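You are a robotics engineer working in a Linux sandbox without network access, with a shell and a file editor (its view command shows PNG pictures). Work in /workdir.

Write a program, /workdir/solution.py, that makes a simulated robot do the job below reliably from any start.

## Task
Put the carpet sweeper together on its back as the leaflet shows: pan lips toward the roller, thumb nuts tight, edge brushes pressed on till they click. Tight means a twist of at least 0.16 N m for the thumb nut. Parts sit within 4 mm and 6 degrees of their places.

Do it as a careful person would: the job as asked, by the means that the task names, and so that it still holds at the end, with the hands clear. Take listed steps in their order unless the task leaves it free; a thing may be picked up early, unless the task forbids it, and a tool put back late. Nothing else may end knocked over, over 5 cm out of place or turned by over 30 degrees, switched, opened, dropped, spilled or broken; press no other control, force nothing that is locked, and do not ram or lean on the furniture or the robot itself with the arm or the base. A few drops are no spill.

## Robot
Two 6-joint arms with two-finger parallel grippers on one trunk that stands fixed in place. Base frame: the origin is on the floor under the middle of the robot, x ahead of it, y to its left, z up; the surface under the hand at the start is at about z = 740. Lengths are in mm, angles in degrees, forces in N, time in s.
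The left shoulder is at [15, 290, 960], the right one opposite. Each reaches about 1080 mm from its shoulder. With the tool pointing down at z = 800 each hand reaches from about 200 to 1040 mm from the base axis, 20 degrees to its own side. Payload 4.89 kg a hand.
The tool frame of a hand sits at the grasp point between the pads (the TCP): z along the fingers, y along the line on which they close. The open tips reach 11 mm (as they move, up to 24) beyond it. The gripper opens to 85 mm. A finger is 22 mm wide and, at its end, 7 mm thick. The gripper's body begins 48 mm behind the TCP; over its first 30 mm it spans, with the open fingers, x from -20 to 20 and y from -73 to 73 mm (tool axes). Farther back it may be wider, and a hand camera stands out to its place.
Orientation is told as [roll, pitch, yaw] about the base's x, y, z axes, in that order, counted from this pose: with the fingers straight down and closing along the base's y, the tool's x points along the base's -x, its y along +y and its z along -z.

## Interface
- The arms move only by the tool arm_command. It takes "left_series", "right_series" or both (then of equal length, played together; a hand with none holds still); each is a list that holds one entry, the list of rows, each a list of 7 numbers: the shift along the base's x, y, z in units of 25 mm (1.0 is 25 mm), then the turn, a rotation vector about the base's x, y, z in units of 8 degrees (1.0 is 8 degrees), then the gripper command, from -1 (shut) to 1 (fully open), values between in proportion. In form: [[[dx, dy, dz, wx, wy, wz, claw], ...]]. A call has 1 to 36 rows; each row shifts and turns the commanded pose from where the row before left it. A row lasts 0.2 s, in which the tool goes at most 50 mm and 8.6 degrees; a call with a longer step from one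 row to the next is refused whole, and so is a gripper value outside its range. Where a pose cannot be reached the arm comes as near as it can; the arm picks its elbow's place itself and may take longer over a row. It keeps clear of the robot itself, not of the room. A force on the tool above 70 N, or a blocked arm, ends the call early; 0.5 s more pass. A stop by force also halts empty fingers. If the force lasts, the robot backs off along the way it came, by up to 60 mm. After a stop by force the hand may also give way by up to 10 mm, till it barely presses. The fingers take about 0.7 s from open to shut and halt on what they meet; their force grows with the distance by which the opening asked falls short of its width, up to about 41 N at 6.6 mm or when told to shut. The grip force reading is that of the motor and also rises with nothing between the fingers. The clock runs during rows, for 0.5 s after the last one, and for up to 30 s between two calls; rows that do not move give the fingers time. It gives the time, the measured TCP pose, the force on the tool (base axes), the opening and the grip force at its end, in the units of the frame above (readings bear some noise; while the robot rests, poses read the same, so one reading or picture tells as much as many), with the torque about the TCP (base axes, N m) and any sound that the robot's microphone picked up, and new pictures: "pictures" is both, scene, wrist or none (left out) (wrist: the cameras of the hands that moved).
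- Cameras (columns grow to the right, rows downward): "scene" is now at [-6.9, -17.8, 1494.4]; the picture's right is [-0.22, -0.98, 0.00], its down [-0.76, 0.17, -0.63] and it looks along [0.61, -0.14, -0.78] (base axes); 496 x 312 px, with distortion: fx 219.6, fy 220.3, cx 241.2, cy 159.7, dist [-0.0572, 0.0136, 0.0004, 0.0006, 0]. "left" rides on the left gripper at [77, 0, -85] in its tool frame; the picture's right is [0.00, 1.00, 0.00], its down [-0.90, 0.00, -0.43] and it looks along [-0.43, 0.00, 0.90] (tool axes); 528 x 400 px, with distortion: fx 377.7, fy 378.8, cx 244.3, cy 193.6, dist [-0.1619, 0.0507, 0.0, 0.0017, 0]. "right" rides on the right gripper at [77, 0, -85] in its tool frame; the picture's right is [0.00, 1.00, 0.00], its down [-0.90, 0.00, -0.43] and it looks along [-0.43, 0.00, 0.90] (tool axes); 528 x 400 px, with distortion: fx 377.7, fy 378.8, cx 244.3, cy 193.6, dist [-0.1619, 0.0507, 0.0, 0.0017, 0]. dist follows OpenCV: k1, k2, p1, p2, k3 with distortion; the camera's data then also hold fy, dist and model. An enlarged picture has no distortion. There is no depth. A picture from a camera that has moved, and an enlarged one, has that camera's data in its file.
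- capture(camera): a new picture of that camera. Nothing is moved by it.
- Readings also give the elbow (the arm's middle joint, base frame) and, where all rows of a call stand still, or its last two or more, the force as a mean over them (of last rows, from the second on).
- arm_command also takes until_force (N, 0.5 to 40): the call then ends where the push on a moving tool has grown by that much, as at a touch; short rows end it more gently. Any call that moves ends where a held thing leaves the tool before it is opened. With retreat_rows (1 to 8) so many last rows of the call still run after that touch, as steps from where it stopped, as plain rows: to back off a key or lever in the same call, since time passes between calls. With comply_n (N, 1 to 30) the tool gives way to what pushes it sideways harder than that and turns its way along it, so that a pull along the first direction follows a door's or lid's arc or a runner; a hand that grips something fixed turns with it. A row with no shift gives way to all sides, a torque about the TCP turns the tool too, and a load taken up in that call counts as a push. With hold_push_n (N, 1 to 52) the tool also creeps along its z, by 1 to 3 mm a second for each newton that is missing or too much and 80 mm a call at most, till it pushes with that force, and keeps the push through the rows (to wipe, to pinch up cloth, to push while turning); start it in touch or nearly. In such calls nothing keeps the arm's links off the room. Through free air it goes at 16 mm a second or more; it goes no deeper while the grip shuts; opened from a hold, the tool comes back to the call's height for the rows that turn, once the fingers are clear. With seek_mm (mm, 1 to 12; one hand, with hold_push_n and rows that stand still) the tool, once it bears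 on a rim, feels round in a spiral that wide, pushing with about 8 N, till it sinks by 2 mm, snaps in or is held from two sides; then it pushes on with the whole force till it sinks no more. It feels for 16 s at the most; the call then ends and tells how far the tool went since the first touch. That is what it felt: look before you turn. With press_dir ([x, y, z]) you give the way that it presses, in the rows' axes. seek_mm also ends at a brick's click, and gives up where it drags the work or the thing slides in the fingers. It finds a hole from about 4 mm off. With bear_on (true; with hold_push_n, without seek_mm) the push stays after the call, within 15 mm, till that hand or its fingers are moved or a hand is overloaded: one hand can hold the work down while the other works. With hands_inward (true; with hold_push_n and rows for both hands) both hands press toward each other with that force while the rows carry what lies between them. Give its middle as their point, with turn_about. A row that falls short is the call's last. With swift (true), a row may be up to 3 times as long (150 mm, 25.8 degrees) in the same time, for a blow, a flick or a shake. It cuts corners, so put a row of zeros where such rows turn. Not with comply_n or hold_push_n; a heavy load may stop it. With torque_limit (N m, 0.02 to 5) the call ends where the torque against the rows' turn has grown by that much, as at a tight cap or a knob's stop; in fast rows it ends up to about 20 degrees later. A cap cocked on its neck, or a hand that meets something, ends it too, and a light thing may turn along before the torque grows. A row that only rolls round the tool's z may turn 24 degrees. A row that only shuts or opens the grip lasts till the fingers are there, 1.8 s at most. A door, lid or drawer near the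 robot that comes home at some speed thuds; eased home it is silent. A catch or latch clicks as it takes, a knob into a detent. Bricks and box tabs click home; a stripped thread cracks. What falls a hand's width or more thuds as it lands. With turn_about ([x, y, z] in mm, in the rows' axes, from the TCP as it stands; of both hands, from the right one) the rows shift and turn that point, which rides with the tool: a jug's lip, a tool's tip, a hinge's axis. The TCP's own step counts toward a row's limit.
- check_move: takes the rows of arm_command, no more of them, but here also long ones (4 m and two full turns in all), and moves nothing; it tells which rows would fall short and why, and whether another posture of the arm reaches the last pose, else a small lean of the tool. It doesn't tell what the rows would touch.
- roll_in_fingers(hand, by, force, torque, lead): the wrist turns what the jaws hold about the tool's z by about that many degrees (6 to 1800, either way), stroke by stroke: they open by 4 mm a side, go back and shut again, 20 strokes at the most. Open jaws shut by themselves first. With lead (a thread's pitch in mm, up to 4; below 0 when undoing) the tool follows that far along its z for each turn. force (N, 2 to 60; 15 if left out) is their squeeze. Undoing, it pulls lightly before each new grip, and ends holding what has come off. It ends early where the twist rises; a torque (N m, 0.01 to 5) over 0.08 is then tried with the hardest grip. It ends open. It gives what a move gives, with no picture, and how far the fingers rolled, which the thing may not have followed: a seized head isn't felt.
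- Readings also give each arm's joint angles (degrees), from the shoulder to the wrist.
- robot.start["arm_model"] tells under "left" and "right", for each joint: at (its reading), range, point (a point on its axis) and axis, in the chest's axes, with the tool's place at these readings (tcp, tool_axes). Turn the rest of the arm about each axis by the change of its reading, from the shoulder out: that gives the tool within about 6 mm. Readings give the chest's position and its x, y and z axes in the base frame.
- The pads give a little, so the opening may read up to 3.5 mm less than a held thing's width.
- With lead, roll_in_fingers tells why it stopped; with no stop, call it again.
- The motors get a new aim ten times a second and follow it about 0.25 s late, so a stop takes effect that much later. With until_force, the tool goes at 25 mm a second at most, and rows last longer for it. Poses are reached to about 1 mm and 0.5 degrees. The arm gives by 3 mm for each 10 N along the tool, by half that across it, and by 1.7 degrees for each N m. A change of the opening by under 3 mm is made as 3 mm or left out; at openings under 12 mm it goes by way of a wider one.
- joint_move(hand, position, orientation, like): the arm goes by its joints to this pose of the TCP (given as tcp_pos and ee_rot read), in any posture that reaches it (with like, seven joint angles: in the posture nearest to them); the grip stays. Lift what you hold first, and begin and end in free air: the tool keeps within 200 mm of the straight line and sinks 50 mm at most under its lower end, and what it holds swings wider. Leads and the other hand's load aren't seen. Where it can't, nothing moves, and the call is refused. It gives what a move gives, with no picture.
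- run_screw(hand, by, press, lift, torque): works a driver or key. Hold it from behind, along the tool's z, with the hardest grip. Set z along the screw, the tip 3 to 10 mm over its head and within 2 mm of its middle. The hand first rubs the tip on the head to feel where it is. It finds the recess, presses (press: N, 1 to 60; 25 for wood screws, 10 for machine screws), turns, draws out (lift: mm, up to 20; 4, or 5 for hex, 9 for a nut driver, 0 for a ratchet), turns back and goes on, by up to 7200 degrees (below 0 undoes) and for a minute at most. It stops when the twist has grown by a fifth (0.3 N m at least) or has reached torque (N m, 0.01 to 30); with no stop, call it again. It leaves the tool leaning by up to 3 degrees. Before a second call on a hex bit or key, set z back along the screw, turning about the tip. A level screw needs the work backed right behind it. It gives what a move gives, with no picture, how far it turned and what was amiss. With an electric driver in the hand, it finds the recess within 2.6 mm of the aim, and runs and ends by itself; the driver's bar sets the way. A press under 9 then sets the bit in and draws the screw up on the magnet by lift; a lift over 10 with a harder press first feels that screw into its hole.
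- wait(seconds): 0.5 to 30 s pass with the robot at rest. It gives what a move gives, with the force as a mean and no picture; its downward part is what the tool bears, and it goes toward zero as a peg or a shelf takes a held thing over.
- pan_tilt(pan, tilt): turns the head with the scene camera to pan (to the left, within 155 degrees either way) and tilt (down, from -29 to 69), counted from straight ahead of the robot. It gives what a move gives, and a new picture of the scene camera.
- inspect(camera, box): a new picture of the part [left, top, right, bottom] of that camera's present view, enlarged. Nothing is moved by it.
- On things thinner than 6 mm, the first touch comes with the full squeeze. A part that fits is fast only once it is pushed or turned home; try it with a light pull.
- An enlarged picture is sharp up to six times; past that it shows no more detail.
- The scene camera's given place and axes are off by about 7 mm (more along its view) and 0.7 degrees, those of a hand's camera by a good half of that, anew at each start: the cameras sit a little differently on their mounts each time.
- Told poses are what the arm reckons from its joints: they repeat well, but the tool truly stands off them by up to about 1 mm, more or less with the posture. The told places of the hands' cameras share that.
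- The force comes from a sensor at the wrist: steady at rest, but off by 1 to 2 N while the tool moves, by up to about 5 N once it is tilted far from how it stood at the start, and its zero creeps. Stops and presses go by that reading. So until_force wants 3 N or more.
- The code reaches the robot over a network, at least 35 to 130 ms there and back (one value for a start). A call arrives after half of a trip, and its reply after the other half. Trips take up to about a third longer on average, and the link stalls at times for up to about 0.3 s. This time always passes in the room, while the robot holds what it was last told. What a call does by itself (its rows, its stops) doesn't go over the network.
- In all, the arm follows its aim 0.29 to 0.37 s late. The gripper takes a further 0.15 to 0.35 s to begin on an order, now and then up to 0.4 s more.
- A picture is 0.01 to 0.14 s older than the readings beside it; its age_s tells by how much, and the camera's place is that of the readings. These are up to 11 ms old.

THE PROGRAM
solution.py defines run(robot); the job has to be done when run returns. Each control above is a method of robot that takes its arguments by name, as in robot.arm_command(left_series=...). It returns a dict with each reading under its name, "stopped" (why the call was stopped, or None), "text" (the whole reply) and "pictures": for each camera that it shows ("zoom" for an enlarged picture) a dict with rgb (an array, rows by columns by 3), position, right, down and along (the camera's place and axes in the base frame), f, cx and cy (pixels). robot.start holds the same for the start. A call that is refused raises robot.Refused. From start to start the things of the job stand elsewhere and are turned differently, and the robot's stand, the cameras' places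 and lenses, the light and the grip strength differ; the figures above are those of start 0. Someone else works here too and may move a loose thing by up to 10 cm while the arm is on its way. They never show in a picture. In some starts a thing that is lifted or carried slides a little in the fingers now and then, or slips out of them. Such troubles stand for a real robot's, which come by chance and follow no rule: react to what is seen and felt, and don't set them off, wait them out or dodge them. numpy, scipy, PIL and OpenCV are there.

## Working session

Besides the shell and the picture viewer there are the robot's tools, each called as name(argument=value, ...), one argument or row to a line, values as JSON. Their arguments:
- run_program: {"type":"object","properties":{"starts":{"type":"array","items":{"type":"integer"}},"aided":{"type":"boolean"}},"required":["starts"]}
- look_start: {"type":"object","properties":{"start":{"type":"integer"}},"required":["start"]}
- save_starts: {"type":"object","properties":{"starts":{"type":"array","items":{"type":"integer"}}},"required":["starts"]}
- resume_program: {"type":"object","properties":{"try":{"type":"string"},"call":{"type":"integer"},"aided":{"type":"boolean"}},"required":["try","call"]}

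Start 0 reads:
t: 0.0
left_tcp_pos: [549.5, 108.8, 1052.5]
left_ee_rot: [0.0, 0.0, 0.0]
left_wrist_force: [0.0, 0.0, 0.0]
left_wrist_torque: [0.0, 0.0, 0.0]
left_grip_width: 85.3
left_gripper_force: 0.1
left_joint angles: [19.1, 11.0, 0.0, 91.1, 102.1, 90.0, 19.1]
left_elbow: [135.1, 386.9, 1377.0]
right_tcp_pos: [508.3, -338.8, 1065.7]
right_ee_rot: [0.0, 0.0, 0.0]
right_wrist_force: [0.0, 0.0, 0.0]
right_wrist_torque: [0.0, 0.0, 0.0]
right_grip_width: 85.3
right_gripper_force: 0.0
right_joint angles: [-6.8, -6.7, 0.0, 107.7, 101.0, 90.0, -6.8]
right_elbow: [11.1, -407.0, 1382.1]
chest position: [-0.1, 0.1, 960.1]
chest axes: [[1.0, 0.0, 0.0], [0.0, 1.0, 0.0], [0.0, 0.0, 1.0]]
head pan, tilt: [-12.7, 51.1]
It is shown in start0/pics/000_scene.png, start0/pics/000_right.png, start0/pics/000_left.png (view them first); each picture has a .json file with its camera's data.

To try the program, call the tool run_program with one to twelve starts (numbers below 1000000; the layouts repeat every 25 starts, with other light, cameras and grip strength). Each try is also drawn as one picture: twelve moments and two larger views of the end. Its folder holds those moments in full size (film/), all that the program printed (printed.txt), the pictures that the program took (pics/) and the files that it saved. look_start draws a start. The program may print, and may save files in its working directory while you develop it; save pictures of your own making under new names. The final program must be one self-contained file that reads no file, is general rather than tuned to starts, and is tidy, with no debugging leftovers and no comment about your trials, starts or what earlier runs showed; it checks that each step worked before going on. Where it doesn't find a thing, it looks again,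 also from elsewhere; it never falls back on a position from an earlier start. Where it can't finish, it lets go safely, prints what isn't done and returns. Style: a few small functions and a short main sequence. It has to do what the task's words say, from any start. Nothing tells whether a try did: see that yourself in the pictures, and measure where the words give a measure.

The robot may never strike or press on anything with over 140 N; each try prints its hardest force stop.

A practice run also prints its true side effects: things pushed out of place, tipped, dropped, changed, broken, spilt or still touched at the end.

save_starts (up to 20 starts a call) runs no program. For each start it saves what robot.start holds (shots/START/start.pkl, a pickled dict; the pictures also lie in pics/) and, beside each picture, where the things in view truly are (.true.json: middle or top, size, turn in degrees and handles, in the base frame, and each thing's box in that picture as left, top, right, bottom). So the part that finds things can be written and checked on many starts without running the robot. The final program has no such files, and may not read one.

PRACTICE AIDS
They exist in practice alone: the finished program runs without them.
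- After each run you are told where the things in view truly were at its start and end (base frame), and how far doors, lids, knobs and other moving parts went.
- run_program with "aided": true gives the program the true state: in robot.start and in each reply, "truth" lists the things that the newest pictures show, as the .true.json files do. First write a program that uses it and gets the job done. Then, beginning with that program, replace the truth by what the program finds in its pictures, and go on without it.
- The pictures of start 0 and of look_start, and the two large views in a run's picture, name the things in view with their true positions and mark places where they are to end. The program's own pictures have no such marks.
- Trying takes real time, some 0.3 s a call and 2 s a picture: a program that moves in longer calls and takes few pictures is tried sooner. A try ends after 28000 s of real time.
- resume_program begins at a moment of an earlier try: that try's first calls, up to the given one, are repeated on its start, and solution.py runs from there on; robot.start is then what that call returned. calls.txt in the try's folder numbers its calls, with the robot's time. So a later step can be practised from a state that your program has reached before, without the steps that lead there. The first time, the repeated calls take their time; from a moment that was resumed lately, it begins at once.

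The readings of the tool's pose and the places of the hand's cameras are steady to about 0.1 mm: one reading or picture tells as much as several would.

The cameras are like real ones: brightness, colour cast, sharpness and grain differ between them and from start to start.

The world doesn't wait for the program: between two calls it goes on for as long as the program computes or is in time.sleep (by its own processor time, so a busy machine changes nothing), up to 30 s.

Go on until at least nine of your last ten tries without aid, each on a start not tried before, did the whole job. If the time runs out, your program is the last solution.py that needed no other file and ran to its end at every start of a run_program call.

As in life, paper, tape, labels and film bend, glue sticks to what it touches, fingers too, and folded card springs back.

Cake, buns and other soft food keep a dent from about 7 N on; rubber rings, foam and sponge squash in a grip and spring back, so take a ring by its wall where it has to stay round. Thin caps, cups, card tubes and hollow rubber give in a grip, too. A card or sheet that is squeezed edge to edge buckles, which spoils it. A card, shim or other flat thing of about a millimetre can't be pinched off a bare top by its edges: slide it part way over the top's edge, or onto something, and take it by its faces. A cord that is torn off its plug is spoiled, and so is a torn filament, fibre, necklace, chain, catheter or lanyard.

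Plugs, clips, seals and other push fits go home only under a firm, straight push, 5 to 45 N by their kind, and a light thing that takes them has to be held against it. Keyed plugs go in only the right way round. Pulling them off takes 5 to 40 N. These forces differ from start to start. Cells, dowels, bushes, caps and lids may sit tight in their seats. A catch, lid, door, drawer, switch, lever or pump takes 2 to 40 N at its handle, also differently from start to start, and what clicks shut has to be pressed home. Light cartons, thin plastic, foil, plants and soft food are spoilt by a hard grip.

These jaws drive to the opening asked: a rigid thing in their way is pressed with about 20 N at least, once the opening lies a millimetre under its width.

```bash
cd /workdir; ls -laR . | head -50; cat start0/pics/*.json; nproc; free -g; python3 -c "import cv2, scipy, numpy; print(cv2.__version__, scipy.__version__, numpy.__version__)"; pip list 2>/dev/null
```

```text
.:
total 16
drwxr-xr-x  4 agent agent 4096 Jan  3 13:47 .
drwxr-xr-x 22 root  root  4096 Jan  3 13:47 ..
drwxr-xr-x  2 agent agent 4096 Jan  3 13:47 pics
drwxr-xr-x  3 agent agent 4096 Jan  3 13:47 start0

./pics:
total 8
drwxr-xr-x 2 agent agent 4096 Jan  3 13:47 .
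drwxr-xr-x 4 agent agent 4096 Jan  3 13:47 ..

./start0:
total 12
drwxr-xr-x 3 agent agent 4096 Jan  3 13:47 .
drwxr-xr-x 4 agent agent 4096 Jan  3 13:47 ..
drwxr-xr-x 2 agent agent 4096 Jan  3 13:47 pics

./start0/pics:
total 876
drwxr-xr-x 2 agent agent   4096 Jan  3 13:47 .
drwxr-xr-x 3 agent agent   4096 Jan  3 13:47 ..
-rw-r--r-- 1 agent agent    267 Jan  1  1970 000_left.json
-rw-r--r-- 1 agent agent 322301 Jan  1  1970 000_left.png
-rw-r--r-- 1 agent agent    271 Jan  1  1970 000_right.json
-rw-r--r-- 1 agent agent 306350 Jan  1  1970 000_right.png
-rw-r--r-- 1 agent agent    274 Jan  1  1970 000_scene.json
-rw-r--r-- 1 agent agent 244190 Jan  1  1970 000_scene.png
{"position": [473.8, 108.9, 1137.2], "right": [-0.0011, 1.0, -0.001], "down": [0.903, 0.0014, 0.4297], "along": [0.4297, -0.0006, -0.903], "f": 377.7, "cx": 244.3, "cy": 193.6, "fy": 378.8, "dist": [-0.1619, 0.0507, 0.0, 0.0017, 0], "model": "radial", "age_s": 0.033}{"position": [431.6, -338.8, 1150.1], "right": [-0.0013, 1.0, -0.0014], "down": [0.9026, 0.0018, 0.4303], "along": [0.4303, -0.0008, -0.9026], "f": 377.7, "cx": 244.3, "cy": 193.6, "fy": 378.8, "dist": [-0.1619, 0.0507, 0.0, 0.0017, 0], "model": "radial", "age_s": 0.026}{"position": [-6.9, -17.8, 1494.4], "right": [-0.2198, -0.9756, 0.0], "down": [-0.7588, 0.1709, -0.6285], "along": [0.6131, -0.1381, -0.7778], "f": 219.6, "cx": 241.2, "cy": 159.7, "fy": 220.3, "dist": [-0.0572, 0.0136, 0.0004, 0.0006, 0], "model": "radial", "age_s": 0.053}2
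               total        used        free      shared  buff/cache   available
Mem:               3           0           3           0           0           3
Swap:              0           0           0
4.12.0 1.16.1 2.3.5
```

View /workdir/start0/pics/000_scene.png

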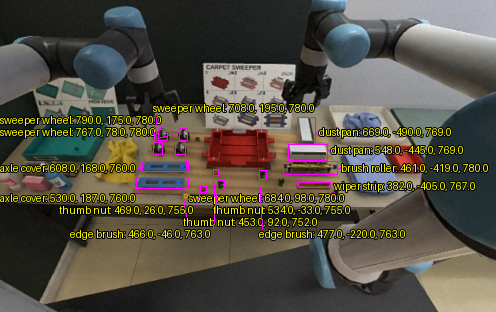

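View /workdir/start0/pics/000_right.png

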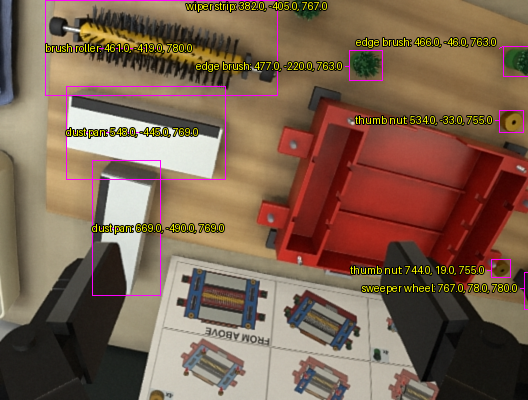

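View /workdir/start0/pics/000_left.png

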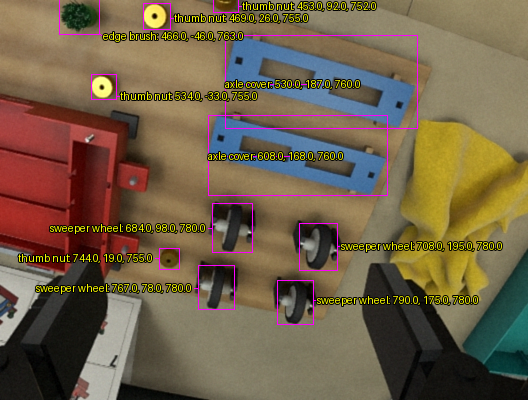

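save_starts(
  starts=[0,1,2,3,4,5,6,7,8,9,10,11,12,13,14,15,16,17,18,19],
)

```text
shots/0: start.pkl, pics/000_scene.true.json, pics/000_right.true.json, pics/000_left.true.json
shots/1: start.pkl, pics/000_scene.true.json, pics/000_right.true.json, pics/000_left.true.json
shots/2: start.pkl, pics/000_scene.true.json, pics/000_right.true.json, pics/000_left.true.json
shots/3: start.pkl, pics/000_scene.true.json, pics/000_right.true.json, pics/000_left.true.json
shots/4: start.pkl, pics/000_scene.true.json, pics/000_right.true.json, pics/000_left.true.json
shots/5: start.pkl, pics/000_scene.true.json, pics/000_right.true.json, pics/000_left.true.json
shots/6: start.pkl, pics/000_scene.true.json, pics/000_right.true.json, pics/000_left.true.json
shots/7: start.pkl, pics/000_scene.true.json, pics/000_right.true.json, pics/000_left.true.json
shots/8: start.pkl, pics/000_scene.true.json, pics/000_right.true.json, pics/000_left.true.json
shots/9: start.pkl, pics/000_scene.true.json, pics/000_right.true.json, pics/000_left.true.json
shots/10: start.pkl, pics/000_scene.true.json, pics/000_right.true.json, pics/000_left.true.json
shots/11: start.pkl, pics/000_scene.true.json, pics/000_right.true.json, pics/000_left.true.json
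shots/12: start.pkl, pics/000_scene.true.json, pics/000_right.true.json, pics/000_left.true.json
shots/13: start.pkl, pics/000_scene.true.json, pics/000_right.true.json, pics/000_left.true.json
shots/14: start.pkl, pics/000_scene.true.json, pics/000_right.true.json, pics/000_left.true.json
shots/15: start.pkl, pics/000_scene.true.json, pics/000_right.true.json, pics/000_left.true.json
shots/16: start.pkl, pics/000_scene.true.json, pics/000_right.true.json, pics/000_left.true.json
shots/17: start.pkl, pics/000_scene.true.json, pics/000_right.true.json, pics/000_left.true.json
shots/18: start.pkl, pics/000_scene.true.json, pics/000_right.true.json, pics/000_left.true.json
shots/19: start.pkl, pics/000_scene.true.json, pics/000_right.true.json, pics/000_left.true.json
```

look_start(
  start=1,
)

```text
t: 0.0
left_tcp_pos: [540.9, 146.7, 1012.3]
left_ee_rot: [-0.1, -0.1, 0.0]
left_wrist_force: [0.0, 0.0, 0.0]
left_wrist_torque: [0.0, 0.0, 0.0]
left_grip_width: 85.2
left_gripper_force: 0.1
left_joint angles: [15.6, 8.8, 0.0, 99.9, 108.8, 90.0, 15.5]
left_elbow: [121.0, 396.1, 1379.9]
right_tcp_pos: [548.6, -282.2, 1096.4]
right_ee_rot: [0.0, 0.0, 0.0]
right_wrist_force: [0.0, 0.0, 0.0]
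right_wrist_torque: [0.0, 0.0, 0.0]
right_grip_width: 85.2
right_gripper_force: 0.0
right_joint angles: [0.4, 0.1, 0.0, 96.8, 96.8, 90.0, 0.5]
right_elbow: [59.9, -413.1, 1385.0]
chest position: [-0.1, 0.1, 959.9]
chest axes: [[1.0, -0.0001, 0.0], [0.0001, 1.0, 0.0], [0.0, 0.0, 1.0]]
head pan, tilt: [-15.9, 50.3]
pictures: runs/002_start1/pics/000_scene.png, runs/002_start1/pics/000_right.png, runs/002_start1/pics/000_left.png
```

```bash
cd /workdir; ls -R shots/0; cat shots/0/pics/000_scene.true.json; echo; cat shots/0/pics/000_right.true.json; echo; python3 -c "
import pickle
d=pickle.load(open('shots/0/start.pkl','rb'))
for k,v in d.items():
    if k!='pictures': print(k, v)
for k,v in d['pictures'].items():
    print(k, {a:(b if a!='rgb' else b.shape) for a,b in v.items()})
"
```

```text
shots/0:
pics
start.pkl

shots/0/pics:
000_left.json
000_left.png
000_left.true.json
000_right.json
000_right.png
000_right.true.json
000_scene.json
000_scene.png
000_scene.true.json
{"time_s": 0.0, "things": [{"name": "dust pan", "centre": [669.0, -490.0, 769.0], "size": [158.0, 56.0, 40.0], "yaw": -17.0, "tilt": 0, "foot_top_z": [749.0, 789.0], "box": [297, 117, 315, 144]}, {"name": "dust pan", "centre": [548.0, -445.0, 769.0], "size": [158.0, 56.0, 40.0], "yaw": -104.0, "tilt": 0, "foot_top_z": [749.0, 789.0], "box": [288, 144, 327, 160]}, {"name": "brush roller", "centre": [461.0, -419.0, 780.0], "size": [224.0, 50.0, 50.0], "yaw": -104.0, "tilt": 11, "foot_top_z": [751.0, 809.0], "box": [283, 161, 337, 174]}, {"name": "sweeper wheel", "centre": [790.0, 175.0, 780.0], "size": [44.0, 52.0, 52.0], "yaw": -104.0, "tilt": 11, "foot_top_z": [749.0, 811.0], "box": [158, 129, 167, 140]}, {"name": "sweeper wheel", "centre": [767.0, 78.0, 780.0], "size": [44.0, 52.0, 52.0], "yaw": -104.0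, "tilt": 11, "foot_top_z": [749.0, 811.0], "box": [179, 128, 187, 140]}, {"name": "sweeper wheel", "centre": [708.0, 195.0, 780.0], "size": [44.0, 52.0, 52.0], "yaw": -104.0, "tilt": 11, "foot_top_z": [749.0, 811.0], "box": [153, 142, 162, 154]}, {"name": "sweeper wheel", "centre": [684.0, 98.0, 780.0], "size": [44.0, 52.0, 52.0], "yaw": -104.0, "tilt": 11, "foot_top_z": [749.0, 811.0], "box": [175, 141, 185, 154]}, {"name": "axle cover", "centre": [608.0, 168.0, 760.0], "size": [45.0, 186.0, 3.0], "yaw": -14.0, "tilt": 0, "foot_top_z": [759.0, 762.0], "box": [142, 161, 188, 171]}, {"name": "axle cover", "centre": [530.0, 187.0, 760.0], "size": [45.0, 186.0, 3.0], "yaw": -14.0, "tilt": 0, "foot_top_z": [759.0, 762.0], "box": [136, 177, 185, 188]}, {"name": "wiper strip", "centre": [382.0, -405.0, 767.0], "size": [120.0, 3.0, 32.0], "yaw": -104.0, "tilt": 0, "foot_top_z": [751.0, 783.0], "box": [298, 182, 330, 187]}, {"name": "thumb nut", "centre": [534.0, -33.0, 755.0], "size": [23.0, 23.0, 12.0], "yaw": 13.0, "tilt": 0, "foot_top_z": [749.0, 761.0], "box": [213, 169, 218, 175]}, {"name": "thumb nut", "centre": [469.0, 26.0, 755.0], "size": [23.0, 23.0, 12.0], "yaw": 36.0, "tilt": 0, "foot_top_z": [749.0, 761.0], "box": [200, 186, 206, 192]}, {"name": "thumb nut", "centre": [453.0, 92.0, 752.0], "size": [23.0, 23.0, 12.0], "yaw": 149.0, "tilt": 42, "foot_top_z": [737.0, 766.0], "box": [183, 193, 189, 199]}, {"name": "thumb nut", "centre": [744.0, 19.0, 755.0], "size": [23.0, 23.0, 12.0], "yaw": -141.0, "tilt": 0, "foot_top_z": [749.0, 761.0]}, {"name": "edge brush", "centre": [477.0, -220.0, 763.0], "size": [29.0, 29.0, 28.0], "yaw": -59.0, "tilt": 0, "foot_top_z": [749.0, 777.0], "box": [259, 170, 266, 179]}, {"name": "edge brush", "centre": [466.0, -46.0, 763.0], "size":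 [29.0, 29.0, 28.0], "yaw": -80.0, "tilt": 0, "foot_top_z": [749.0, 777.0], "box": [217, 180, 224, 189]}]}
{"time_s": 0.0, "things": [{"name": "dust pan", "centre": [669.0, -490.0, 769.0], "size": [158.0, 56.0, 40.0], "yaw": -17.0, "tilt": 0, "foot_top_z": [749.0, 789.0], "box": [92, 160, 160, 295]}, {"name": "dust pan", "centre": [548.0, -445.0, 769.0], "size": [158.0, 56.0, 40.0], "yaw": -104.0, "tilt": 0, "foot_top_z": [749.0, 789.0], "box": [66, 86, 225, 179]}, {"name": "brush roller", "centre": [461.0, -419.0, 780.0], "size": [224.0, 50.0, 50.0], "yaw": -104.0, "tilt": 11, "foot_top_z": [751.0, 809.0], "box": [45, 0, 277, 95]}, {"name": "sweeper wheel", "centre": [790.0, 175.0, 780.0], "size": [44.0, 52.0, 52.0], "yaw": -104.0, "tilt": 11, "foot_top_z": [749.0, 811.0]}, {"name": "sweeper wheel", "centre": [767.0, 78.0, 780.0], "size": [44.0, 52.0, 52.0], "yaw": -104.0, "tilt": 11, "foot_top_z": [749.0, 811.0], "box": [524, 272, 538, 309]}, {"name": "sweeper wheel", "centre": [708.0, 195.0, 780.0], "size": [44.0, 52.0, 52.0], "yaw": -104.0, "tilt": 11, "foot_top_z": [749.0, 811.0]}, {"name": "sweeper wheel", "centre": [684.0, 98.0, 780.0], "size": [44.0, 52.0, 52.0], "yaw": -104.0, "tilt": 11, "foot_top_z": [749.0, 811.0]}, {"name": "axle cover", "centre": [608.0, 168.0, 760.0], "size": [45.0, 186.0, 3.0], "yaw": -14.0, "tilt": 0, "foot_top_z": [759.0, 762.0]}, {"name": "axle cover", "centre": [530.0, 187.0, 760.0], "size": [45.0, 186.0, 3.0], "yaw": -14.0, "tilt": 0, "foot_top_z": [759.0, 762.0]}, {"name": "wiper strip", "centre": [382.0, -405.0, 767.0], "size": [120.0, 3.0, 32.0], "yaw": -104.0, "tilt": 0, "foot_top_z": [751.0, 783.0], "box": [186, -37, 239, -22]}, {"name": "thumb nut", "centre": [534.0, -33.0, 755.0], "size": [23.0, 23.0, 12.0], "yaw": 13.0, "tilt":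 0, "foot_top_z": [749.0, 761.0], "box": [499, 110, 523, 132]}, {"name": "thumb nut", "centre": [469.0, 26.0, 755.0], "size": [23.0, 23.0, 12.0], "yaw": 36.0, "tilt": 0, "foot_top_z": [749.0, 761.0]}, {"name": "thumb nut", "centre": [453.0, 92.0, 752.0], "size": [23.0, 23.0, 12.0], "yaw": 149.0, "tilt": 42, "foot_top_z": [737.0, 766.0]}, {"name": "thumb nut", "centre": [744.0, 19.0, 755.0], "size": [23.0, 23.0, 12.0], "yaw": -141.0, "tilt": 0, "foot_top_z": [749.0, 761.0], "box": [491, 259, 510, 277]}, {"name": "edge brush", "centre": [477.0, -220.0, 763.0], "size": [29.0, 29.0, 28.0], "yaw": -59.0, "tilt": 0, "foot_top_z": [749.0, 777.0], "box": [349, 50, 382, 80]}, {"name": "edge brush", "centre": [466.0, -46.0, 763.0], "size": [29.0, 29.0, 28.0], "yaw": -80.0, "tilt": 0, "foot_top_z": [749.0, 777.0], "box": [503, 46, 536, 76]}]}
stopped None
text t: 0.0
left_tcp_pos: [549.5, 108.8, 1052.5]
left_ee_rot: [0.0, 0.0, 0.0]
left_wrist_force: [0.0, 0.0, 0.0]
left_wrist_torque: [0.0, 0.0, 0.0]
left_grip_width: 85.3
left_gripper_force: 0.1
left_joint angles: [19.1, 11.0, 0.0, 91.1, 102.1, 90.0, 19.1]
left_elbow: [135.1, 386.9, 1377.0]
right_tcp_pos: [508.3, -338.8, 1065.7]
right_ee_rot: [0.0, 0.0, 0.0]
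right_wrist_force: [0.0, 0.0, 0.0]
right_wrist_torque: [0.0, 0.0, 0.0]
right_grip_width: 85.3
right_gripper_force: 0.0
right_joint angles: [-6.8, -6.7, 0.0, 107.7, 101.0, 90.0, -6.8]
right_elbow: [11.1, -407.0, 1382.1]
chest position: [-0.1, 0.1, 960.1]
chest axes: [[1.0, 0.0, 0.0], [0.0, 1.0, 0.0], [0.0, 0.0, 1.0]]
head pan, tilt: [-12.7, 51.1]
t 0.0
left_tcp_pos [549.5, 108.8, 1052.5]
left_ee_rot [0.0, 0.0, 0.0]
left_wrist_force [0.0, 0.0, 0.0]
left_wrist_torque [0.0, 0.0, 0.0]
left_grip_width 85.3
left_gripper_force 0.1
left_joint angles [19.1, 11.0, 0.0, 91.1, 102.1, 90.0, 19.1]
left_elbow [135.1, 386.9, 1377.0]
right_tcp_pos [508.3, -338.8, 1065.7]
right_ee_rot [0.0, 0.0, 0.0]
right_wrist_force [0.0, 0.0, 0.0]
right_wrist_torque [0.0, 0.0, 0.0]
right_grip_width 85.3
right_gripper_force 0.0
right_joint angles [-6.8, -6.7, 0.0, 107.7, 101.0, 90.0, -6.8]
right_elbow [11.1, -407.0, 1382.1]
chest position [-0.1, 0.1, 960.1]
chest axes [[1.0, 0.0, 0.0], [0.0, 1.0, 0.0], [0.0, 0.0, 1.0]]
head pan, tilt [-12.7, 51.1]
arm_model {'left': {'at': [19.09, 11.05, 0.0, 91.09, 102.1, 89.98, 19.08], 'range': [[-170.0, 170.0], [-95.0, 112.0], [0.0, 0.0], [2.0, 164.0], [-66.0, 273.0], [-170.0, 170.0], [-175.0, 175.0]], 'point': [[60.0, 420.0, 0.0], [14.9, 289.6, 0.0], [14.9, 289.6, 0.0], [134.7, 386.7, 417.1], [496.8, 261.4, 334.7], [455.3, 141.4, 334.7], [549.7, 108.7, 234.7]], 'axis': [[0.0, 0.0, -1.0], [0.3271, 0.945, 0.0], [0.0, 0.0, 0.0], [0.3271, 0.945, 0.0], [-0.3271, -0.945, 0.0], [0.945, -0.3271, -0.0006], [0.0007, 0.0001, 1.0]], 'slides': [False, False, False, False, False, False, False], 'tcp': [549.6, 108.6, 92.6], 'tool_axes': [[-1.0, 0.0001, 0.0007], [0.0001, 1.0, -0.0001], [-0.0007, -0.0001, -1.0]]}, 'right': {'at': [-6.84, -6.72, 0.0, 107.67, 100.97, 90.0, -6.84], 'range':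 [[-170.0, 170.0], [-95.0, 112.0], [0.0, 0.0], [2.0, 164.0], [-66.0, 273.0], [-170.0, 170.0], [-175.0, 175.0]], 'point': [[60.0, -420.0, 0.0], [76.4, -283.0, 0.0], [76.4, -283.0, 0.0], [11.4, -407.1, 422.1], [393.6, -453.0, 347.6], [408.7, -326.9, 347.6], [508.0, -338.8, 247.7]], 'axis': [[0.0, 0.0, 1.0], [0.1191, 0.9929, 0.0], [0.0, 0.0, 0.0], [0.1191, 0.9929, 0.0], [-0.1191, -0.9929, 0.0], [-0.9929, 0.1191, -0.0004], [0.0004, 0.0, -1.0]], 'slides': [False, False, False, False, False, False, False], 'tcp': [508.1, -338.8, 105.6], 'tool_axes': [[-1.0, -0.0001, -0.0004], [-0.0001, 1.0, 0.0], [0.0004, 0.0, -1.0]]}}
scene {'position': array([  -6.9,  -17.8, 1494.4]), 'right': array([-0.2198, -0.9756,  0.    ]), 'down': array([-0.7588,  0.1709, -0.6285]), 'along': array([ 0.6131, -0.1381, -0.7778]), 'f': 219.6, 'cx': 241.2, 'cy': 159.7, 'fy': 220.3, 'dist': array([-0.0572,  0.0136,  0.0004,  0.0006,  0.    ]), 'model': 'radial', 'age_s': 0.053, 'rgb': (312, 496, 3)}
right {'position': array([ 431.6, -338.8, 1150.1]), 'right': array([-0.0013,  1.    , -0.0014]), 'down': array([0.9026, 0.0018, 0.4303]), 'along': array([ 4.303e-01, -8.000e-04, -9.026e-01]), 'f': 377.7, 'cx': 244.3, 'cy': 193.6, 'fy': 378.8, 'dist': array([-0.1619,  0.0507,  0.    ,  0.0017,  0.    ]), 'model': 'radial', 'age_s': 0.026, 'rgb': (400, 528, 3)}
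left {'position': array([ 473.8,  108.9, 1137.2]), 'right': array([-0.0011,  1.    , -0.001 ]), 'down': array([0.903 , 0.0014, 0.4297]), 'along': array([ 4.297e-01, -6.000e-04, -9.030e-01]), 'f': 377.7, 'cx': 244.3, 'cy': 193.6, 'fy': 378.8, 'dist': array([-0.1619,  0.0507,  0.    ,  0.0017,  0.    ]), 'model': 'radial', 'age_s': 0.033, 'rgb': (400, 528, 3)}
```

View /workdir/runs/002_start1/pics/000_scene.png

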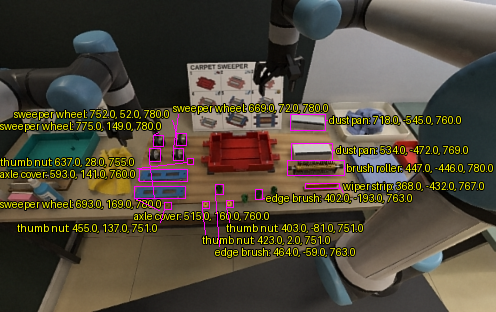

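```bash
cd /workdir; mkdir -p dev; cat > dev/mont.py <<'E'
import pickle, numpy as np, cv2
for part,rg in enumerate([range(0,9),range(9,18)]):
    ims=[]
    for s in rg:
        d=pickle.load(open(f'shots/{s}/start.pkl','rb'))
        im=d['pictures']['scene']['rgb'].copy()
        im=cv2.resize(im[40:240,90:400],None,fx=2,fy=2,interpolation=cv2.INTER_CUBIC)
        cv2.putText(im,str(s),(5,25),0,1,(255,255,0),2)
        ims.append(im)
    M=np.vstack([np.hstack(ims[i*3:i*3+3]) for i in range(3)])
    cv2.imwrite(f'dev/mont{part}.png',M[...,::-1])
E
python3 dev/mont.py
python3 - <<'E'
import json,pickle
for s in range(20):
    t=json.load(open(f'/workdir/shots/{s}/pics/000_scene.true.json'))['things']
    d=pickle.load(open(f'/workdir/shots/{s}/start.pkl','rb'))
    print(s, d['left_tcp_pos'], d['right_tcp_pos'], d['head pan, tilt'], d['chest position'], len(t))
    for x in t: print('    ',x['name'],x['centre'],x['size'],x['yaw'],x['tilt'],x['foot_top_z'], {k:v for k,v in x.items() if k not in ('name','centre','size','yaw','tilt','foot_top_z','box')}) if s in (1,2,3,4) else None
E
```

```text
0 [549.5, 108.8, 1052.5] [508.3, -338.8, 1065.7] [-12.7, 51.1] [-0.1, 0.1, 960.1] 16
1 [540.9, 146.7, 1012.3] [548.6, -282.2, 1096.4] [-15.9, 50.3] [-0.1, 0.1, 959.9] 16
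     dust pan [718.0, -545.0, 760.0] [158.0, 56.0, 40.0] -114.0 0 [740.0, 780.0] {}
     dust pan [534.0, -472.0, 769.0] [158.0, 56.0, 40.0] -104.0 0 [749.0, 789.0] {}
     brush roller [447.0, -446.0, 780.0] [224.0, 50.0, 50.0] -104.0 11 [751.0, 809.0] {}
     sweeper wheel [775.0, 149.0, 780.0] [44.0, 52.0, 52.0] -104.0 11 [749.0, 811.0] {}
     sweeper wheel [752.0, 52.0, 780.0] [44.0, 52.0, 52.0] -104.0 11 [749.0, 811.0] {}
     sweeper wheel [693.0, 169.0, 780.0] [44.0, 52.0, 52.0] -104.0 11 [749.0, 811.0] {}
     sweeper wheel [669.0, 72.0, 780.0] [44.0, 52.0, 52.0] -104.0 11 [749.0, 811.0] {}
     axle cover [593.0, 141.0, 760.0] [45.0, 186.0, 3.0] -14.0 0 [759.0, 762.0] {}
     axle cover [515.0, 160.0, 760.0] [45.0, 186.0, 3.0] -14.0 0 [759.0, 762.0] {}
     wiper strip [368.0, -432.0, 767.0] [120.0, 3.0, 32.0] -104.0 0 [751.0, 783.0] {}
     thumb nut [637.0, 28.0, 755.0] [23.0, 23.0, 12.0] 103.0 0 [749.0, 761.0] {}
     thumb nut [403.0, -81.0, 751.0] [23.0, 23.0, 12.0] -166.0 33 [738.0, 764.0] {}
     thumb nut [455.0, 137.0, 751.0] [23.0, 23.0, 12.0] 177.0 31 [739.0, 763.0] {}
     thumb nut [423.0, 2.0, 751.0] [23.0, 23.0, 12.0] 19.0 33 [738.0, 765.0] {}
     edge brush [464.0, -59.0, 763.0] [29.0, 29.0, 28.0] 69.0 0 [749.0, 777.0] {}
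     edge brush [402.0, -193.0, 763.0] [29.0, 29.0, 28.0] -140.0 0 [749.0, 777.0] {}
2 [630.5, 212.9, 1055.1] [572.8, -357.1, 1017.4] [-13.2, 51.6] [-0.1, 0.1, 960.0] 16
     dust pan [733.0, -493.0, 766.0] [158.0, 56.0, 40.0] -26.0 4 [740.0, 792.0] {}
     dust pan [568.0, -416.0, 769.0] [158.0, 56.0, 40.0] 75.0 0 [749.0, 789.0] {}
     brush roller [470.0, -428.0, 780.0] [224.0, 50.0, 50.0] -98.0 11 [751.0, 809.0] {}
     sweeper wheel [735.0, 198.0, 780.0] [44.0, 52.0, 52.0] -98.0 11 [749.0, 811.0] {}
     sweeper wheel [722.0, 99.0, 780.0] [44.0, 52.0, 52.0] -98.0 11 [749.0, 811.0] {}
     sweeper wheel [651.0, 209.0, 780.0] [44.0, 52.0, 52.0] -98.0 11 [749.0, 811.0] {}
     sweeper wheel [638.0, 110.0, 780.0] [44.0, 52.0, 52.0] -98.0 11 [749.0, 811.0] {}
     axle cover [555.0, 171.0, 760.0] [45.0, 186.0, 3.0] -8.0 0 [759.0, 762.0] {}
     axle cover [475.0, 182.0, 760.0] [45.0, 186.0, 3.0] -8.0 0 [759.0, 762.0] {}
     wiper strip [389.0, -422.0, 767.0] [120.0, 3.0, 32.0] -98.0 0 [751.0, 783.0] {}
     thumb nut [394.0, -11.0, 751.0] [23.0, 23.0, 12.0] 51.0 28 [738.0, 763.0] {}
     thumb nut [462.0, -12.0, 755.0] [23.0, 23.0, 12.0] -177.0 0 [749.0, 761.0] {}
     thumb nut [430.0, 233.0, 751.0] [23.0, 23.0, 12.0] -131.0 34 [737.0, 765.0] {}
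     thumb nut [379.0, -109.0, 746.0] [23.0, 23.0, 12.0] 86.0 0 [740.0, 752.0] {}
     edge brush [354.0, -240.0, 752.0] [29.0, 29.0, 28.0] 64.0 81 [731.0, 773.0] {}
     edge brush [465.0, -117.0, 763.0] [29.0, 29.0, 28.0] 111.0 0 [749.0, 777.0] {}
3 [454.9, 549.7, 1025.4] [559.6, -24.0, 1093.7] [13.3, 54.7] [-0.2, 0.1, 959.9] 16
     dust pan [728.0, -113.0, 769.0] [158.0, 56.0, 40.0] -78.0 0 [749.0, 789.0] {}
     dust pan [638.0, -132.0, 769.0] [158.0, 56.0, 40.0] -78.0 0 [749.0, 789.0] {}
     brush roller [548.0, -147.0, 780.0] [224.0, 50.0, 50.0] -78.0 11 [751.0, 809.0] {}
     sweeper wheel [583.0, 531.0, 780.0] [44.0, 52.0, 52.0] -78.0 11 [749.0, 811.0] {}
     sweeper wheel [604.0, 434.0, 780.0] [44.0, 52.0, 52.0] -78.0 11 [749.0, 811.0] {}
     sweeper wheel [500.0, 513.0, 780.0] [44.0, 52.0, 52.0] -78.0 11 [749.0, 811.0] {}
     sweeper wheel [521.0, 415.0, 780.0] [44.0, 52.0, 52.0] -78.0 11 [749.0, 811.0] {}
     axle cover [422.0, 445.0, 760.0] [45.0, 186.0, 3.0] 12.0 0 [759.0, 762.0] {}
     axle cover [344.0, 427.0, 760.0] [45.0, 186.0, 3.0] 12.0 0 [759.0, 762.0] {}
     wiper strip [471.0, -169.0, 767.0] [120.0, 3.0, 32.0] -78.0 0 [751.0, 783.0] {}
     thumb nut [435.0, 277.0, 755.0] [23.0, 23.0, 12.0] -134.0 0 [749.0, 761.0] {}
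     thumb nut [564.0, 369.0, 755.0] [23.0, 23.0, 12.0] -128.0 0 [749.0, 761.0] {}
     thumb nut [516.0, 357.0, 755.0] [23.0, 23.0, 12.0] 114.0 0 [749.0, 761.0] {}
     thumb nut [312.0, 295.0, 751.0] [23.0, 23.0, 12.0] -81.0 90 [736.0, 766.0] {}
     edge brush [423.0, -48.0, 763.0] [29.0, 29.0, 28.0] -16.0 0 [749.0, 777.0] {}
     edge brush [453.0, 158.0, 763.0] [29.0, 29.0, 28.0] 101.0 0 [749.0, 777.0] {}
4 [563.0, 339.6, 1073.4] [632.7, -268.2, 1029.4] [-0.5, 49.2] [0.1, -0.3, 959.9] 16
     dust pan [899.0, -322.0, 766.0] [158.0, 56.0, 40.0] -16.0 4 [740.0, 792.0] {}
     dust pan [713.0, -336.0, 769.0] [158.0, 56.0, 40.0] -87.0 0 [749.0, 789.0] {}
     brush roller [622.0, -336.0, 780.0] [224.0, 50.0, 50.0] -87.0 11 [751.0, 809.0] {}
     sweeper wheel [764.0, 328.0, 780.0] [44.0, 52.0, 52.0] -87.0 11 [749.0, 811.0] {}
     sweeper wheel [769.0, 228.0, 780.0] [44.0, 52.0, 52.0] -87.0 11 [749.0, 811.0] {}
     sweeper wheel [679.0, 323.0, 780.0] [44.0, 52.0, 52.0] -87.0 11 [749.0, 811.0] {}
     sweeper wheel [685.0, 223.0, 780.0] [44.0, 52.0, 52.0] -87.0 11 [749.0, 811.0] {}
     axle cover [591.0, 268.0, 760.0] [45.0, 186.0, 3.0] 3.0 0 [759.0, 762.0] {}
     axle cover [511.0, 263.0, 760.0] [45.0, 186.0, 3.0] 3.0 0 [759.0, 762.0] {}
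     wiper strip [542.0, -346.0, 767.0] [120.0, 3.0, 32.0] -87.0 0 [751.0, 783.0] {}
     thumb nut [782.0, 171.0, 755.0] [23.0, 23.0, 12.0] 13.0 0 [749.0, 761.0] {}
     thumb nut [663.0, 169.0, 755.0] [23.0, 23.0, 12.0] 81.0 0 [749.0, 761.0] {}
     thumb nut [497.0, 140.0, 755.0] [23.0, 23.0, 12.0] -54.0 0 [749.0, 761.0] {}
     thumb nut [455.0, 234.0, 746.0] [23.0, 23.0, 12.0] 79.0 0 [740.0, 752.0] {}
     edge brush [577.0, 3.0, 763.0] [29.0, 29.0, 28.0] 41.0 0 [749.0, 777.0] {}
     edge brush [494.0, -179.0, 763.0] [29.0, 29.0, 28.0] 26.0 0 [749.0, 777.0] {}
5 [624.7, 385.1, 1105.6] [537.5, -158.5, 1063.2] [2.9, 51.9] [-0.0, 0.0, 960.0] 16
6 [537.4, 281.0, 1089.2] [528.8, -186.6, 1077.7] [0.5, 52.2] [-0.1, -0.1, 959.9] 16
7 [518.3, 215.5, 1064.5] [533.1, -345.6, 1067.6] [-5.7, 48.5] [0.0, 0.1, 959.9] 16
8 [536.3, 162.4, 1069.6] [589.9, -276.5, 1040.8] [-4.8, 47.1] [-0.1, -0.0, 960.2] 16
9 [539.3, 345.5, 1024.0] [540.9, -146.7, 1050.9] [-1.0, 50.2] [-0.0, 0.1, 960.0] 16
10 [625.1, 224.5, 1018.7] [663.2, -305.8, 1020.5] [-18.8, 47.8] [-0.0, 0.1, 960.0] 16
11 [545.7, 267.3, 1076.7] [533.8, -171.2, 1097.5] [-4.8, 48.1] [-0.2, -0.2, 959.7] 16
12 [555.8, 546.9, 1008.6] [560.0, -15.4, 1079.0] [8.9, 49.3] [-0.1, -0.1, 960.1] 16
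13 [534.7, 168.3, 1104.7] [551.7, -336.2, 1050.9] [-14.7, 38.0] [-0.0, -0.2, 959.9] 16
14 [591.7, 217.8, 1073.9] [561.5, -263.9, 1093.5] [-7.6, 51.7] [0.1, -0.1, 960.0] 16
15 [554.6, 80.0, 1098.4] [502.3, -321.8, 1000.0] [-15.0, 52.1] [-0.1, -0.2, 960.1] 16
16 [489.5, 448.8, 1041.5] [603.8, -103.8, 1031.3] [9.8, 48.8] [-0.1, -0.1, 960.1] 16
17 [595.6, 201.9, 1022.1] [532.2, -338.7, 1020.4] [-9.6, 47.6] [0.1, 0.0, 960.2] 16
18 [582.6, 177.9, 1049.4] [538.3, -367.4, 1060.8] [-21.2, 50.0] [0.1, 0.1, 960.1] 16
19 [525.2, 195.8, 1061.8] [555.5, -265.6, 1075.2] [-1.7, 50.7] [0.1, 0.1, 959.8] 16
```

View /workdir/dev/mont0.png

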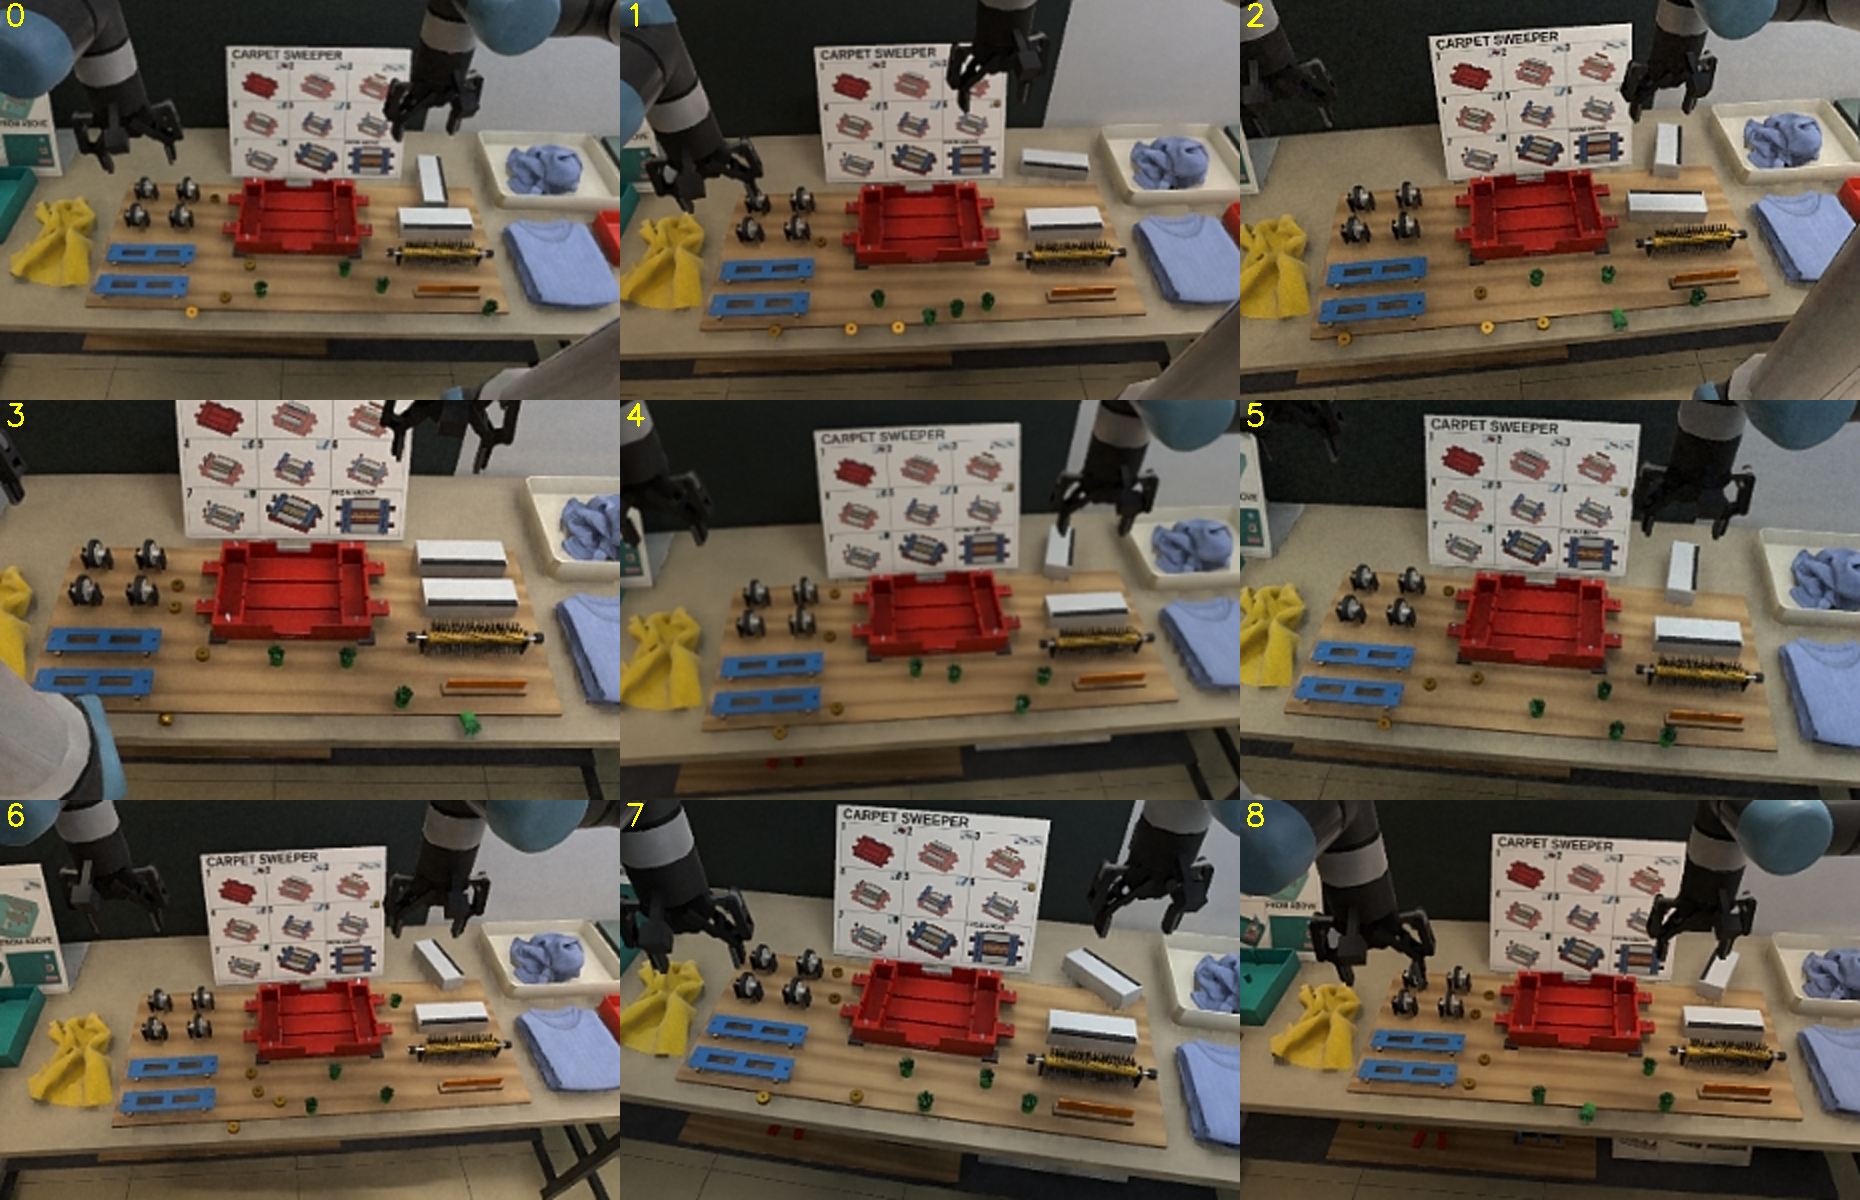

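```bash
cd /workdir; cat > dev/base.py <<'E'
import numpy as np, cv2
from scipy.spatial.transform import Rotation as Rot
R0 = np.diag([-1.,1.,-1.])
def Rz(a): return Rot.from_euler('z',a,degrees=True).as_matrix()
def Ry(a): return Rot.from_euler('y',a,degrees=True).as_matrix()
def Rx(a): return Rot.from_euler('x',a,degrees=True).as_matrix()
class B:
    def __init__(s,robot):
        s.r=robot; s.last=robot.start; s.g={'left':1.,'right':1.}; s.n=0
    def pose(s,h):
        return np.array(s.last[h+'_tcp_pos'],float), Rot.from_euler('xyz',s.last[h+'_ee_rot'],degrees=True).as_matrix()@R0
    def go(s,h,p,R=None,g=None,step=45,**kw):
        p0,Rc=s.pose(h)
        if R is None: R=Rc
        if g is not None: s.g[h]=g
        d=np.array(p,float)-p0; w=Rot.from_matrix(R@Rc.T).as_rotvec(degrees=True)
        n=int(max(1,np.ceil(np.linalg.norm(d)/step),np.ceil(np.linalg.norm(w)/8)))
        rows=[[*(d/n/25),*(w/n/8),s.g[h]]]*n
        rows=[[float(x) for x in r] for r in rows]
        while rows:
            s.last=s.r.arm_command(**{h+'_series':[rows[:36]]},**kw); rows=rows[36:]
        p1,R1=s.pose(h)
        print('go',h,np.round(p,1),'err',np.round(p1-p,1),round(np.degrees(Rot.from_matrix(R1@R.T).magnitude()),2),s.last['stopped'],'t',s.last['t'])
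        return s.last
    def save(s,pic,name):
        import pickle
        pickle.dump(pic,open(name+'.pkl','wb'))
        cv2.imwrite(name+'.png',pic['rgb'][...,::-1])
E
cat dev/base.py > solution.py; cat >> solution.py <<'E'
def run(robot):
    b=B(robot)
    print([x for x in dir(robot) if not x.startswith('_')])
    # start 3
    r=robot.pan_tilt(pan=13,tilt=40); print(r['text']); print(r.keys())
    b.save(r['pictures']['scene'],'scene')
    b.go('right',[450,-300,1050])
    r=robot.inspect(camera='scene',box=[180,60,300,170]); print(r['text']); print({k:v for k,v in r['pictures']['zoom'].items() if k!='rgb'}, r['pictures']['zoom']['rgb'].shape)
    b.save(r['pictures']['zoom'],'zoom0')
    b.go('left',[620,215,960],Rz(12)@Ry(-35)@R0)
    r=robot.capture(camera='left'); b.save(r['pictures']['left'],'leaf')
    print(r['text'])
    for i in range(2):
        for j in range(2):
            r=robot.inspect(camera='left',box=[j*240,i*180,j*240+288,i*180+220]); b.save(r['pictures']['zoom'],f'leaf{i}{j}')
E
```

```text
(no output)
```

run_program(
  starts=[3],
  aided=true,
)

```text
start 3: the program ran to its end; ended at 8 s after 9 calls; force stops 0; side effects: none; picture: runs/003_start3/film.png
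truly, at the start (base frame, mm): dust pan middle [728.0, -113.0, 769.0], turned -78.0 degrees; dust pan middle [638.0, -132.0, 769.0], turned -78.0 degrees; brush roller middle [548.0, -147.0, 780.0], turned -78.0 degrees; sweeper wheel middle [583.0, 531.0, 780.0], turned -78.0 degrees; sweeper wheel middle [604.0, 434.0, 780.0], turned -78.0 degrees; sweeper wheel middle [500.0, 513.0, 780.0], turned -78.0 degrees; sweeper wheel middle [521.0, 415.0, 780.0], turned -78.0 degrees; axle cover middle [422.0, 445.0, 760.0], turned 12.0 degrees; axle cover middle [344.0, 427.0, 760.0], turned 12.0 degrees; wiper strip middle [471.0, -169.0, 767.0], turned -78.0 degrees; thumb nut middle [435.0, 277.0, 755.0], turned -134.0 degrees; thumb nut middle [564.0, 369.0, 755.0], turned -128.0 degrees; thumb nut middle [516.0, 357.0, 755.0], turned 114.0 degrees; thumb nut middle [312.0, 295.0, 751.0], turned -81.0 degrees; edge brush middle [423.0, -48.0, 763.0], turned -16.0 degrees; edge brush middle [453.0, 158.0, 763.0], turned 101.0 degrees
truly, at the end (base frame, mm): dust pan middle [728.0, -113.0, 769.0], turned -78.0 degrees; dust pan middle [638.0, -132.0, 769.0], turned -78.0 degrees; brush roller middle [548.0, -147.0, 780.0], turned -78.0 degrees; sweeper wheel middle [583.0, 531.0, 780.0], turned -78.0 degrees; sweeper wheel middle [604.0, 434.0, 780.0], turned -78.0 degrees; sweeper wheel middle [500.0, 513.0, 780.0], turned -78.0 degrees; sweeper wheel middle [521.0, 415.0, 780.0], turned -78.0 degrees; axle cover middle [422.0, 445.0, 760.0], turned 12.0 degrees; axle cover middle [344.0, 427.0, 760.0], turned 12.0 degrees; wiper strip middle [471.0, -169.0, 767.0], turned -78.0 degrees; thumb nut middle [435.0, 277.0, 755.0], turned -134.0 degrees; thumb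 nut middle [564.0, 369.0, 755.0], turned -128.0 degrees; thumb nut middle [516.0, 357.0, 755.0], turned 114.0 degrees; thumb nut middle [312.0, 295.0, 751.0], turned -81.0 degrees; edge brush middle [423.0, -48.0, 763.0], turned -16.0 degrees; edge brush middle [453.0, 158.0, 763.0], turned 101.0 degrees
['Refused', 'start']
t: 1.3
left_tcp_pos: [454.9, 549.7, 1025.4]
left_ee_rot: [0.0, -0.1, 0.0]
left_wrist_force: [0.2, 0.0, -0.1]
left_wrist_torque: [0.0, 0.02, 0.0]
left_grip_width: 85.3
left_gripper_force: 0.2
left_joint angles: [-37.0, -11.3, 0.0, 117.5, 106.3, 90.0, -37.0]
left_elbow: [-2.0, 363.8, 1377.1]
right_tcp_pos: [559.6, -24.0, 1093.7]
right_ee_rot: [0.0, 0.0, 0.0]
right_wrist_force: [0.2, 0.0, 0.0]
right_wrist_torque: [-0.01, 0.02, 0.0]
right_grip_width: 85.3
right_gripper_force: 0.0
right_joint angles: [26.3, 18.2, 0.0, 75.9, 94.1, 90.0, 26.3]
right_elbow: [175.9, -355.1, 1364.1]
chest position: [-0.2, 0.1, 959.9]
chest axes: [[1.0, 0.0, 0.0], [0.0, 1.0, 0.0], [0.0, 0.0, 1.0]]
head pan, tilt: [12.9, 40.0]
dict_keys(['stopped', 'text', 't', 'left_tcp_pos', 'left_ee_rot', 'left_wrist_force', 'left_wrist_torque', 'left_grip_width', 'left_gripper_force', 'left_joint angles', 'left_elbow', 'right_tcp_pos', 'right_ee_rot', 'right_wrist_force', 'right_wrist_torque', 'right_grip_width', 'right_gripper_force', 'right_joint angles', 'right_elbow', 'chest position', 'chest axes', 'head pan, tilt', 'truth', 'pictures'])
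go right [ 450 -300 1050] err [ 0.1 -0.1  0.1] 0.22 None t 3.4
2.81 times; it has an f, cx and cy of its own
{'position': array([   2.8,   20.2, 1511.1]), 'right': array([ 2.235e-01, -9.747e-01, -1.000e-04]), 'down': array([-0.6261, -0.1435, -0.7664]), 'along': array([ 0.747 ,  0.1713, -0.6423]), 'f': 765.1, 'cx': 251.5, 'cy': 282.6, 'age_s': 0.026} (312, 496, 3)
go left [620 215 960] err [-1.1  0.5 -0.3] 0.18 None t 6.8
taken
```

```bash
cd /workdir; ls -R runs/003_start3; cat runs/003_start3/calls.txt; cd runs/003_start3; python3 -c "
import cv2,numpy as np,glob
f=lambda n: cv2.imread(glob.glob('**/'+n+'.png',recursive=True)[0])
M=np.vstack([np.hstack([f('leaf00'),f('leaf01')]),np.hstack([f('leaf10'),f('leaf11')])])
cv2.imwrite('/workdir/dev/v.png',M); print(M.shape)
cv2.imwrite('/workdir/dev/v2.png',f('leaf'))
"
```

```text
runs/003_start3:
calls.txt
film
film.png
leaf.pkl
leaf.png
leaf00.pkl
leaf00.png
leaf01.pkl
leaf01.png
leaf10.pkl
leaf10.png
leaf11.pkl
leaf11.png
pics
printed.txt
scene.pkl
scene.png
solution.py
zoom0.pkl
zoom0.png

runs/003_start3/film:
00_0s.png
01_0s.png
02_1s.png
03_1s.png
04_1s.png
05_1s.png
06_7s.png
07_7s.png
08_7s.png
09_7s.png
10_8s.png
11_8s.png

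runs/003_start3/pics:
000_left.json
000_left.png
000_right.json
000_right.png
000_scene.json
000_scene.png
001_scene.json
001_scene.png
003_zoom.json
003_zoom.png
006_left.json
006_left.png
007_zoom.json
007_zoom.png
008_zoom.json
008_zoom.png
009_zoom.json
009_zoom.png
010_zoom.json
010_zoom.png
1 1.3 s pan_tilt
2 3.4 s arm_command
3 3.5 s inspect
4 6.8 s arm_command
5 6.9 s capture
6 7.1 s inspect
7 7.2 s inspect
8 7.3 s inspect
9 7.5 s inspect
(798, 1056, 3)
```

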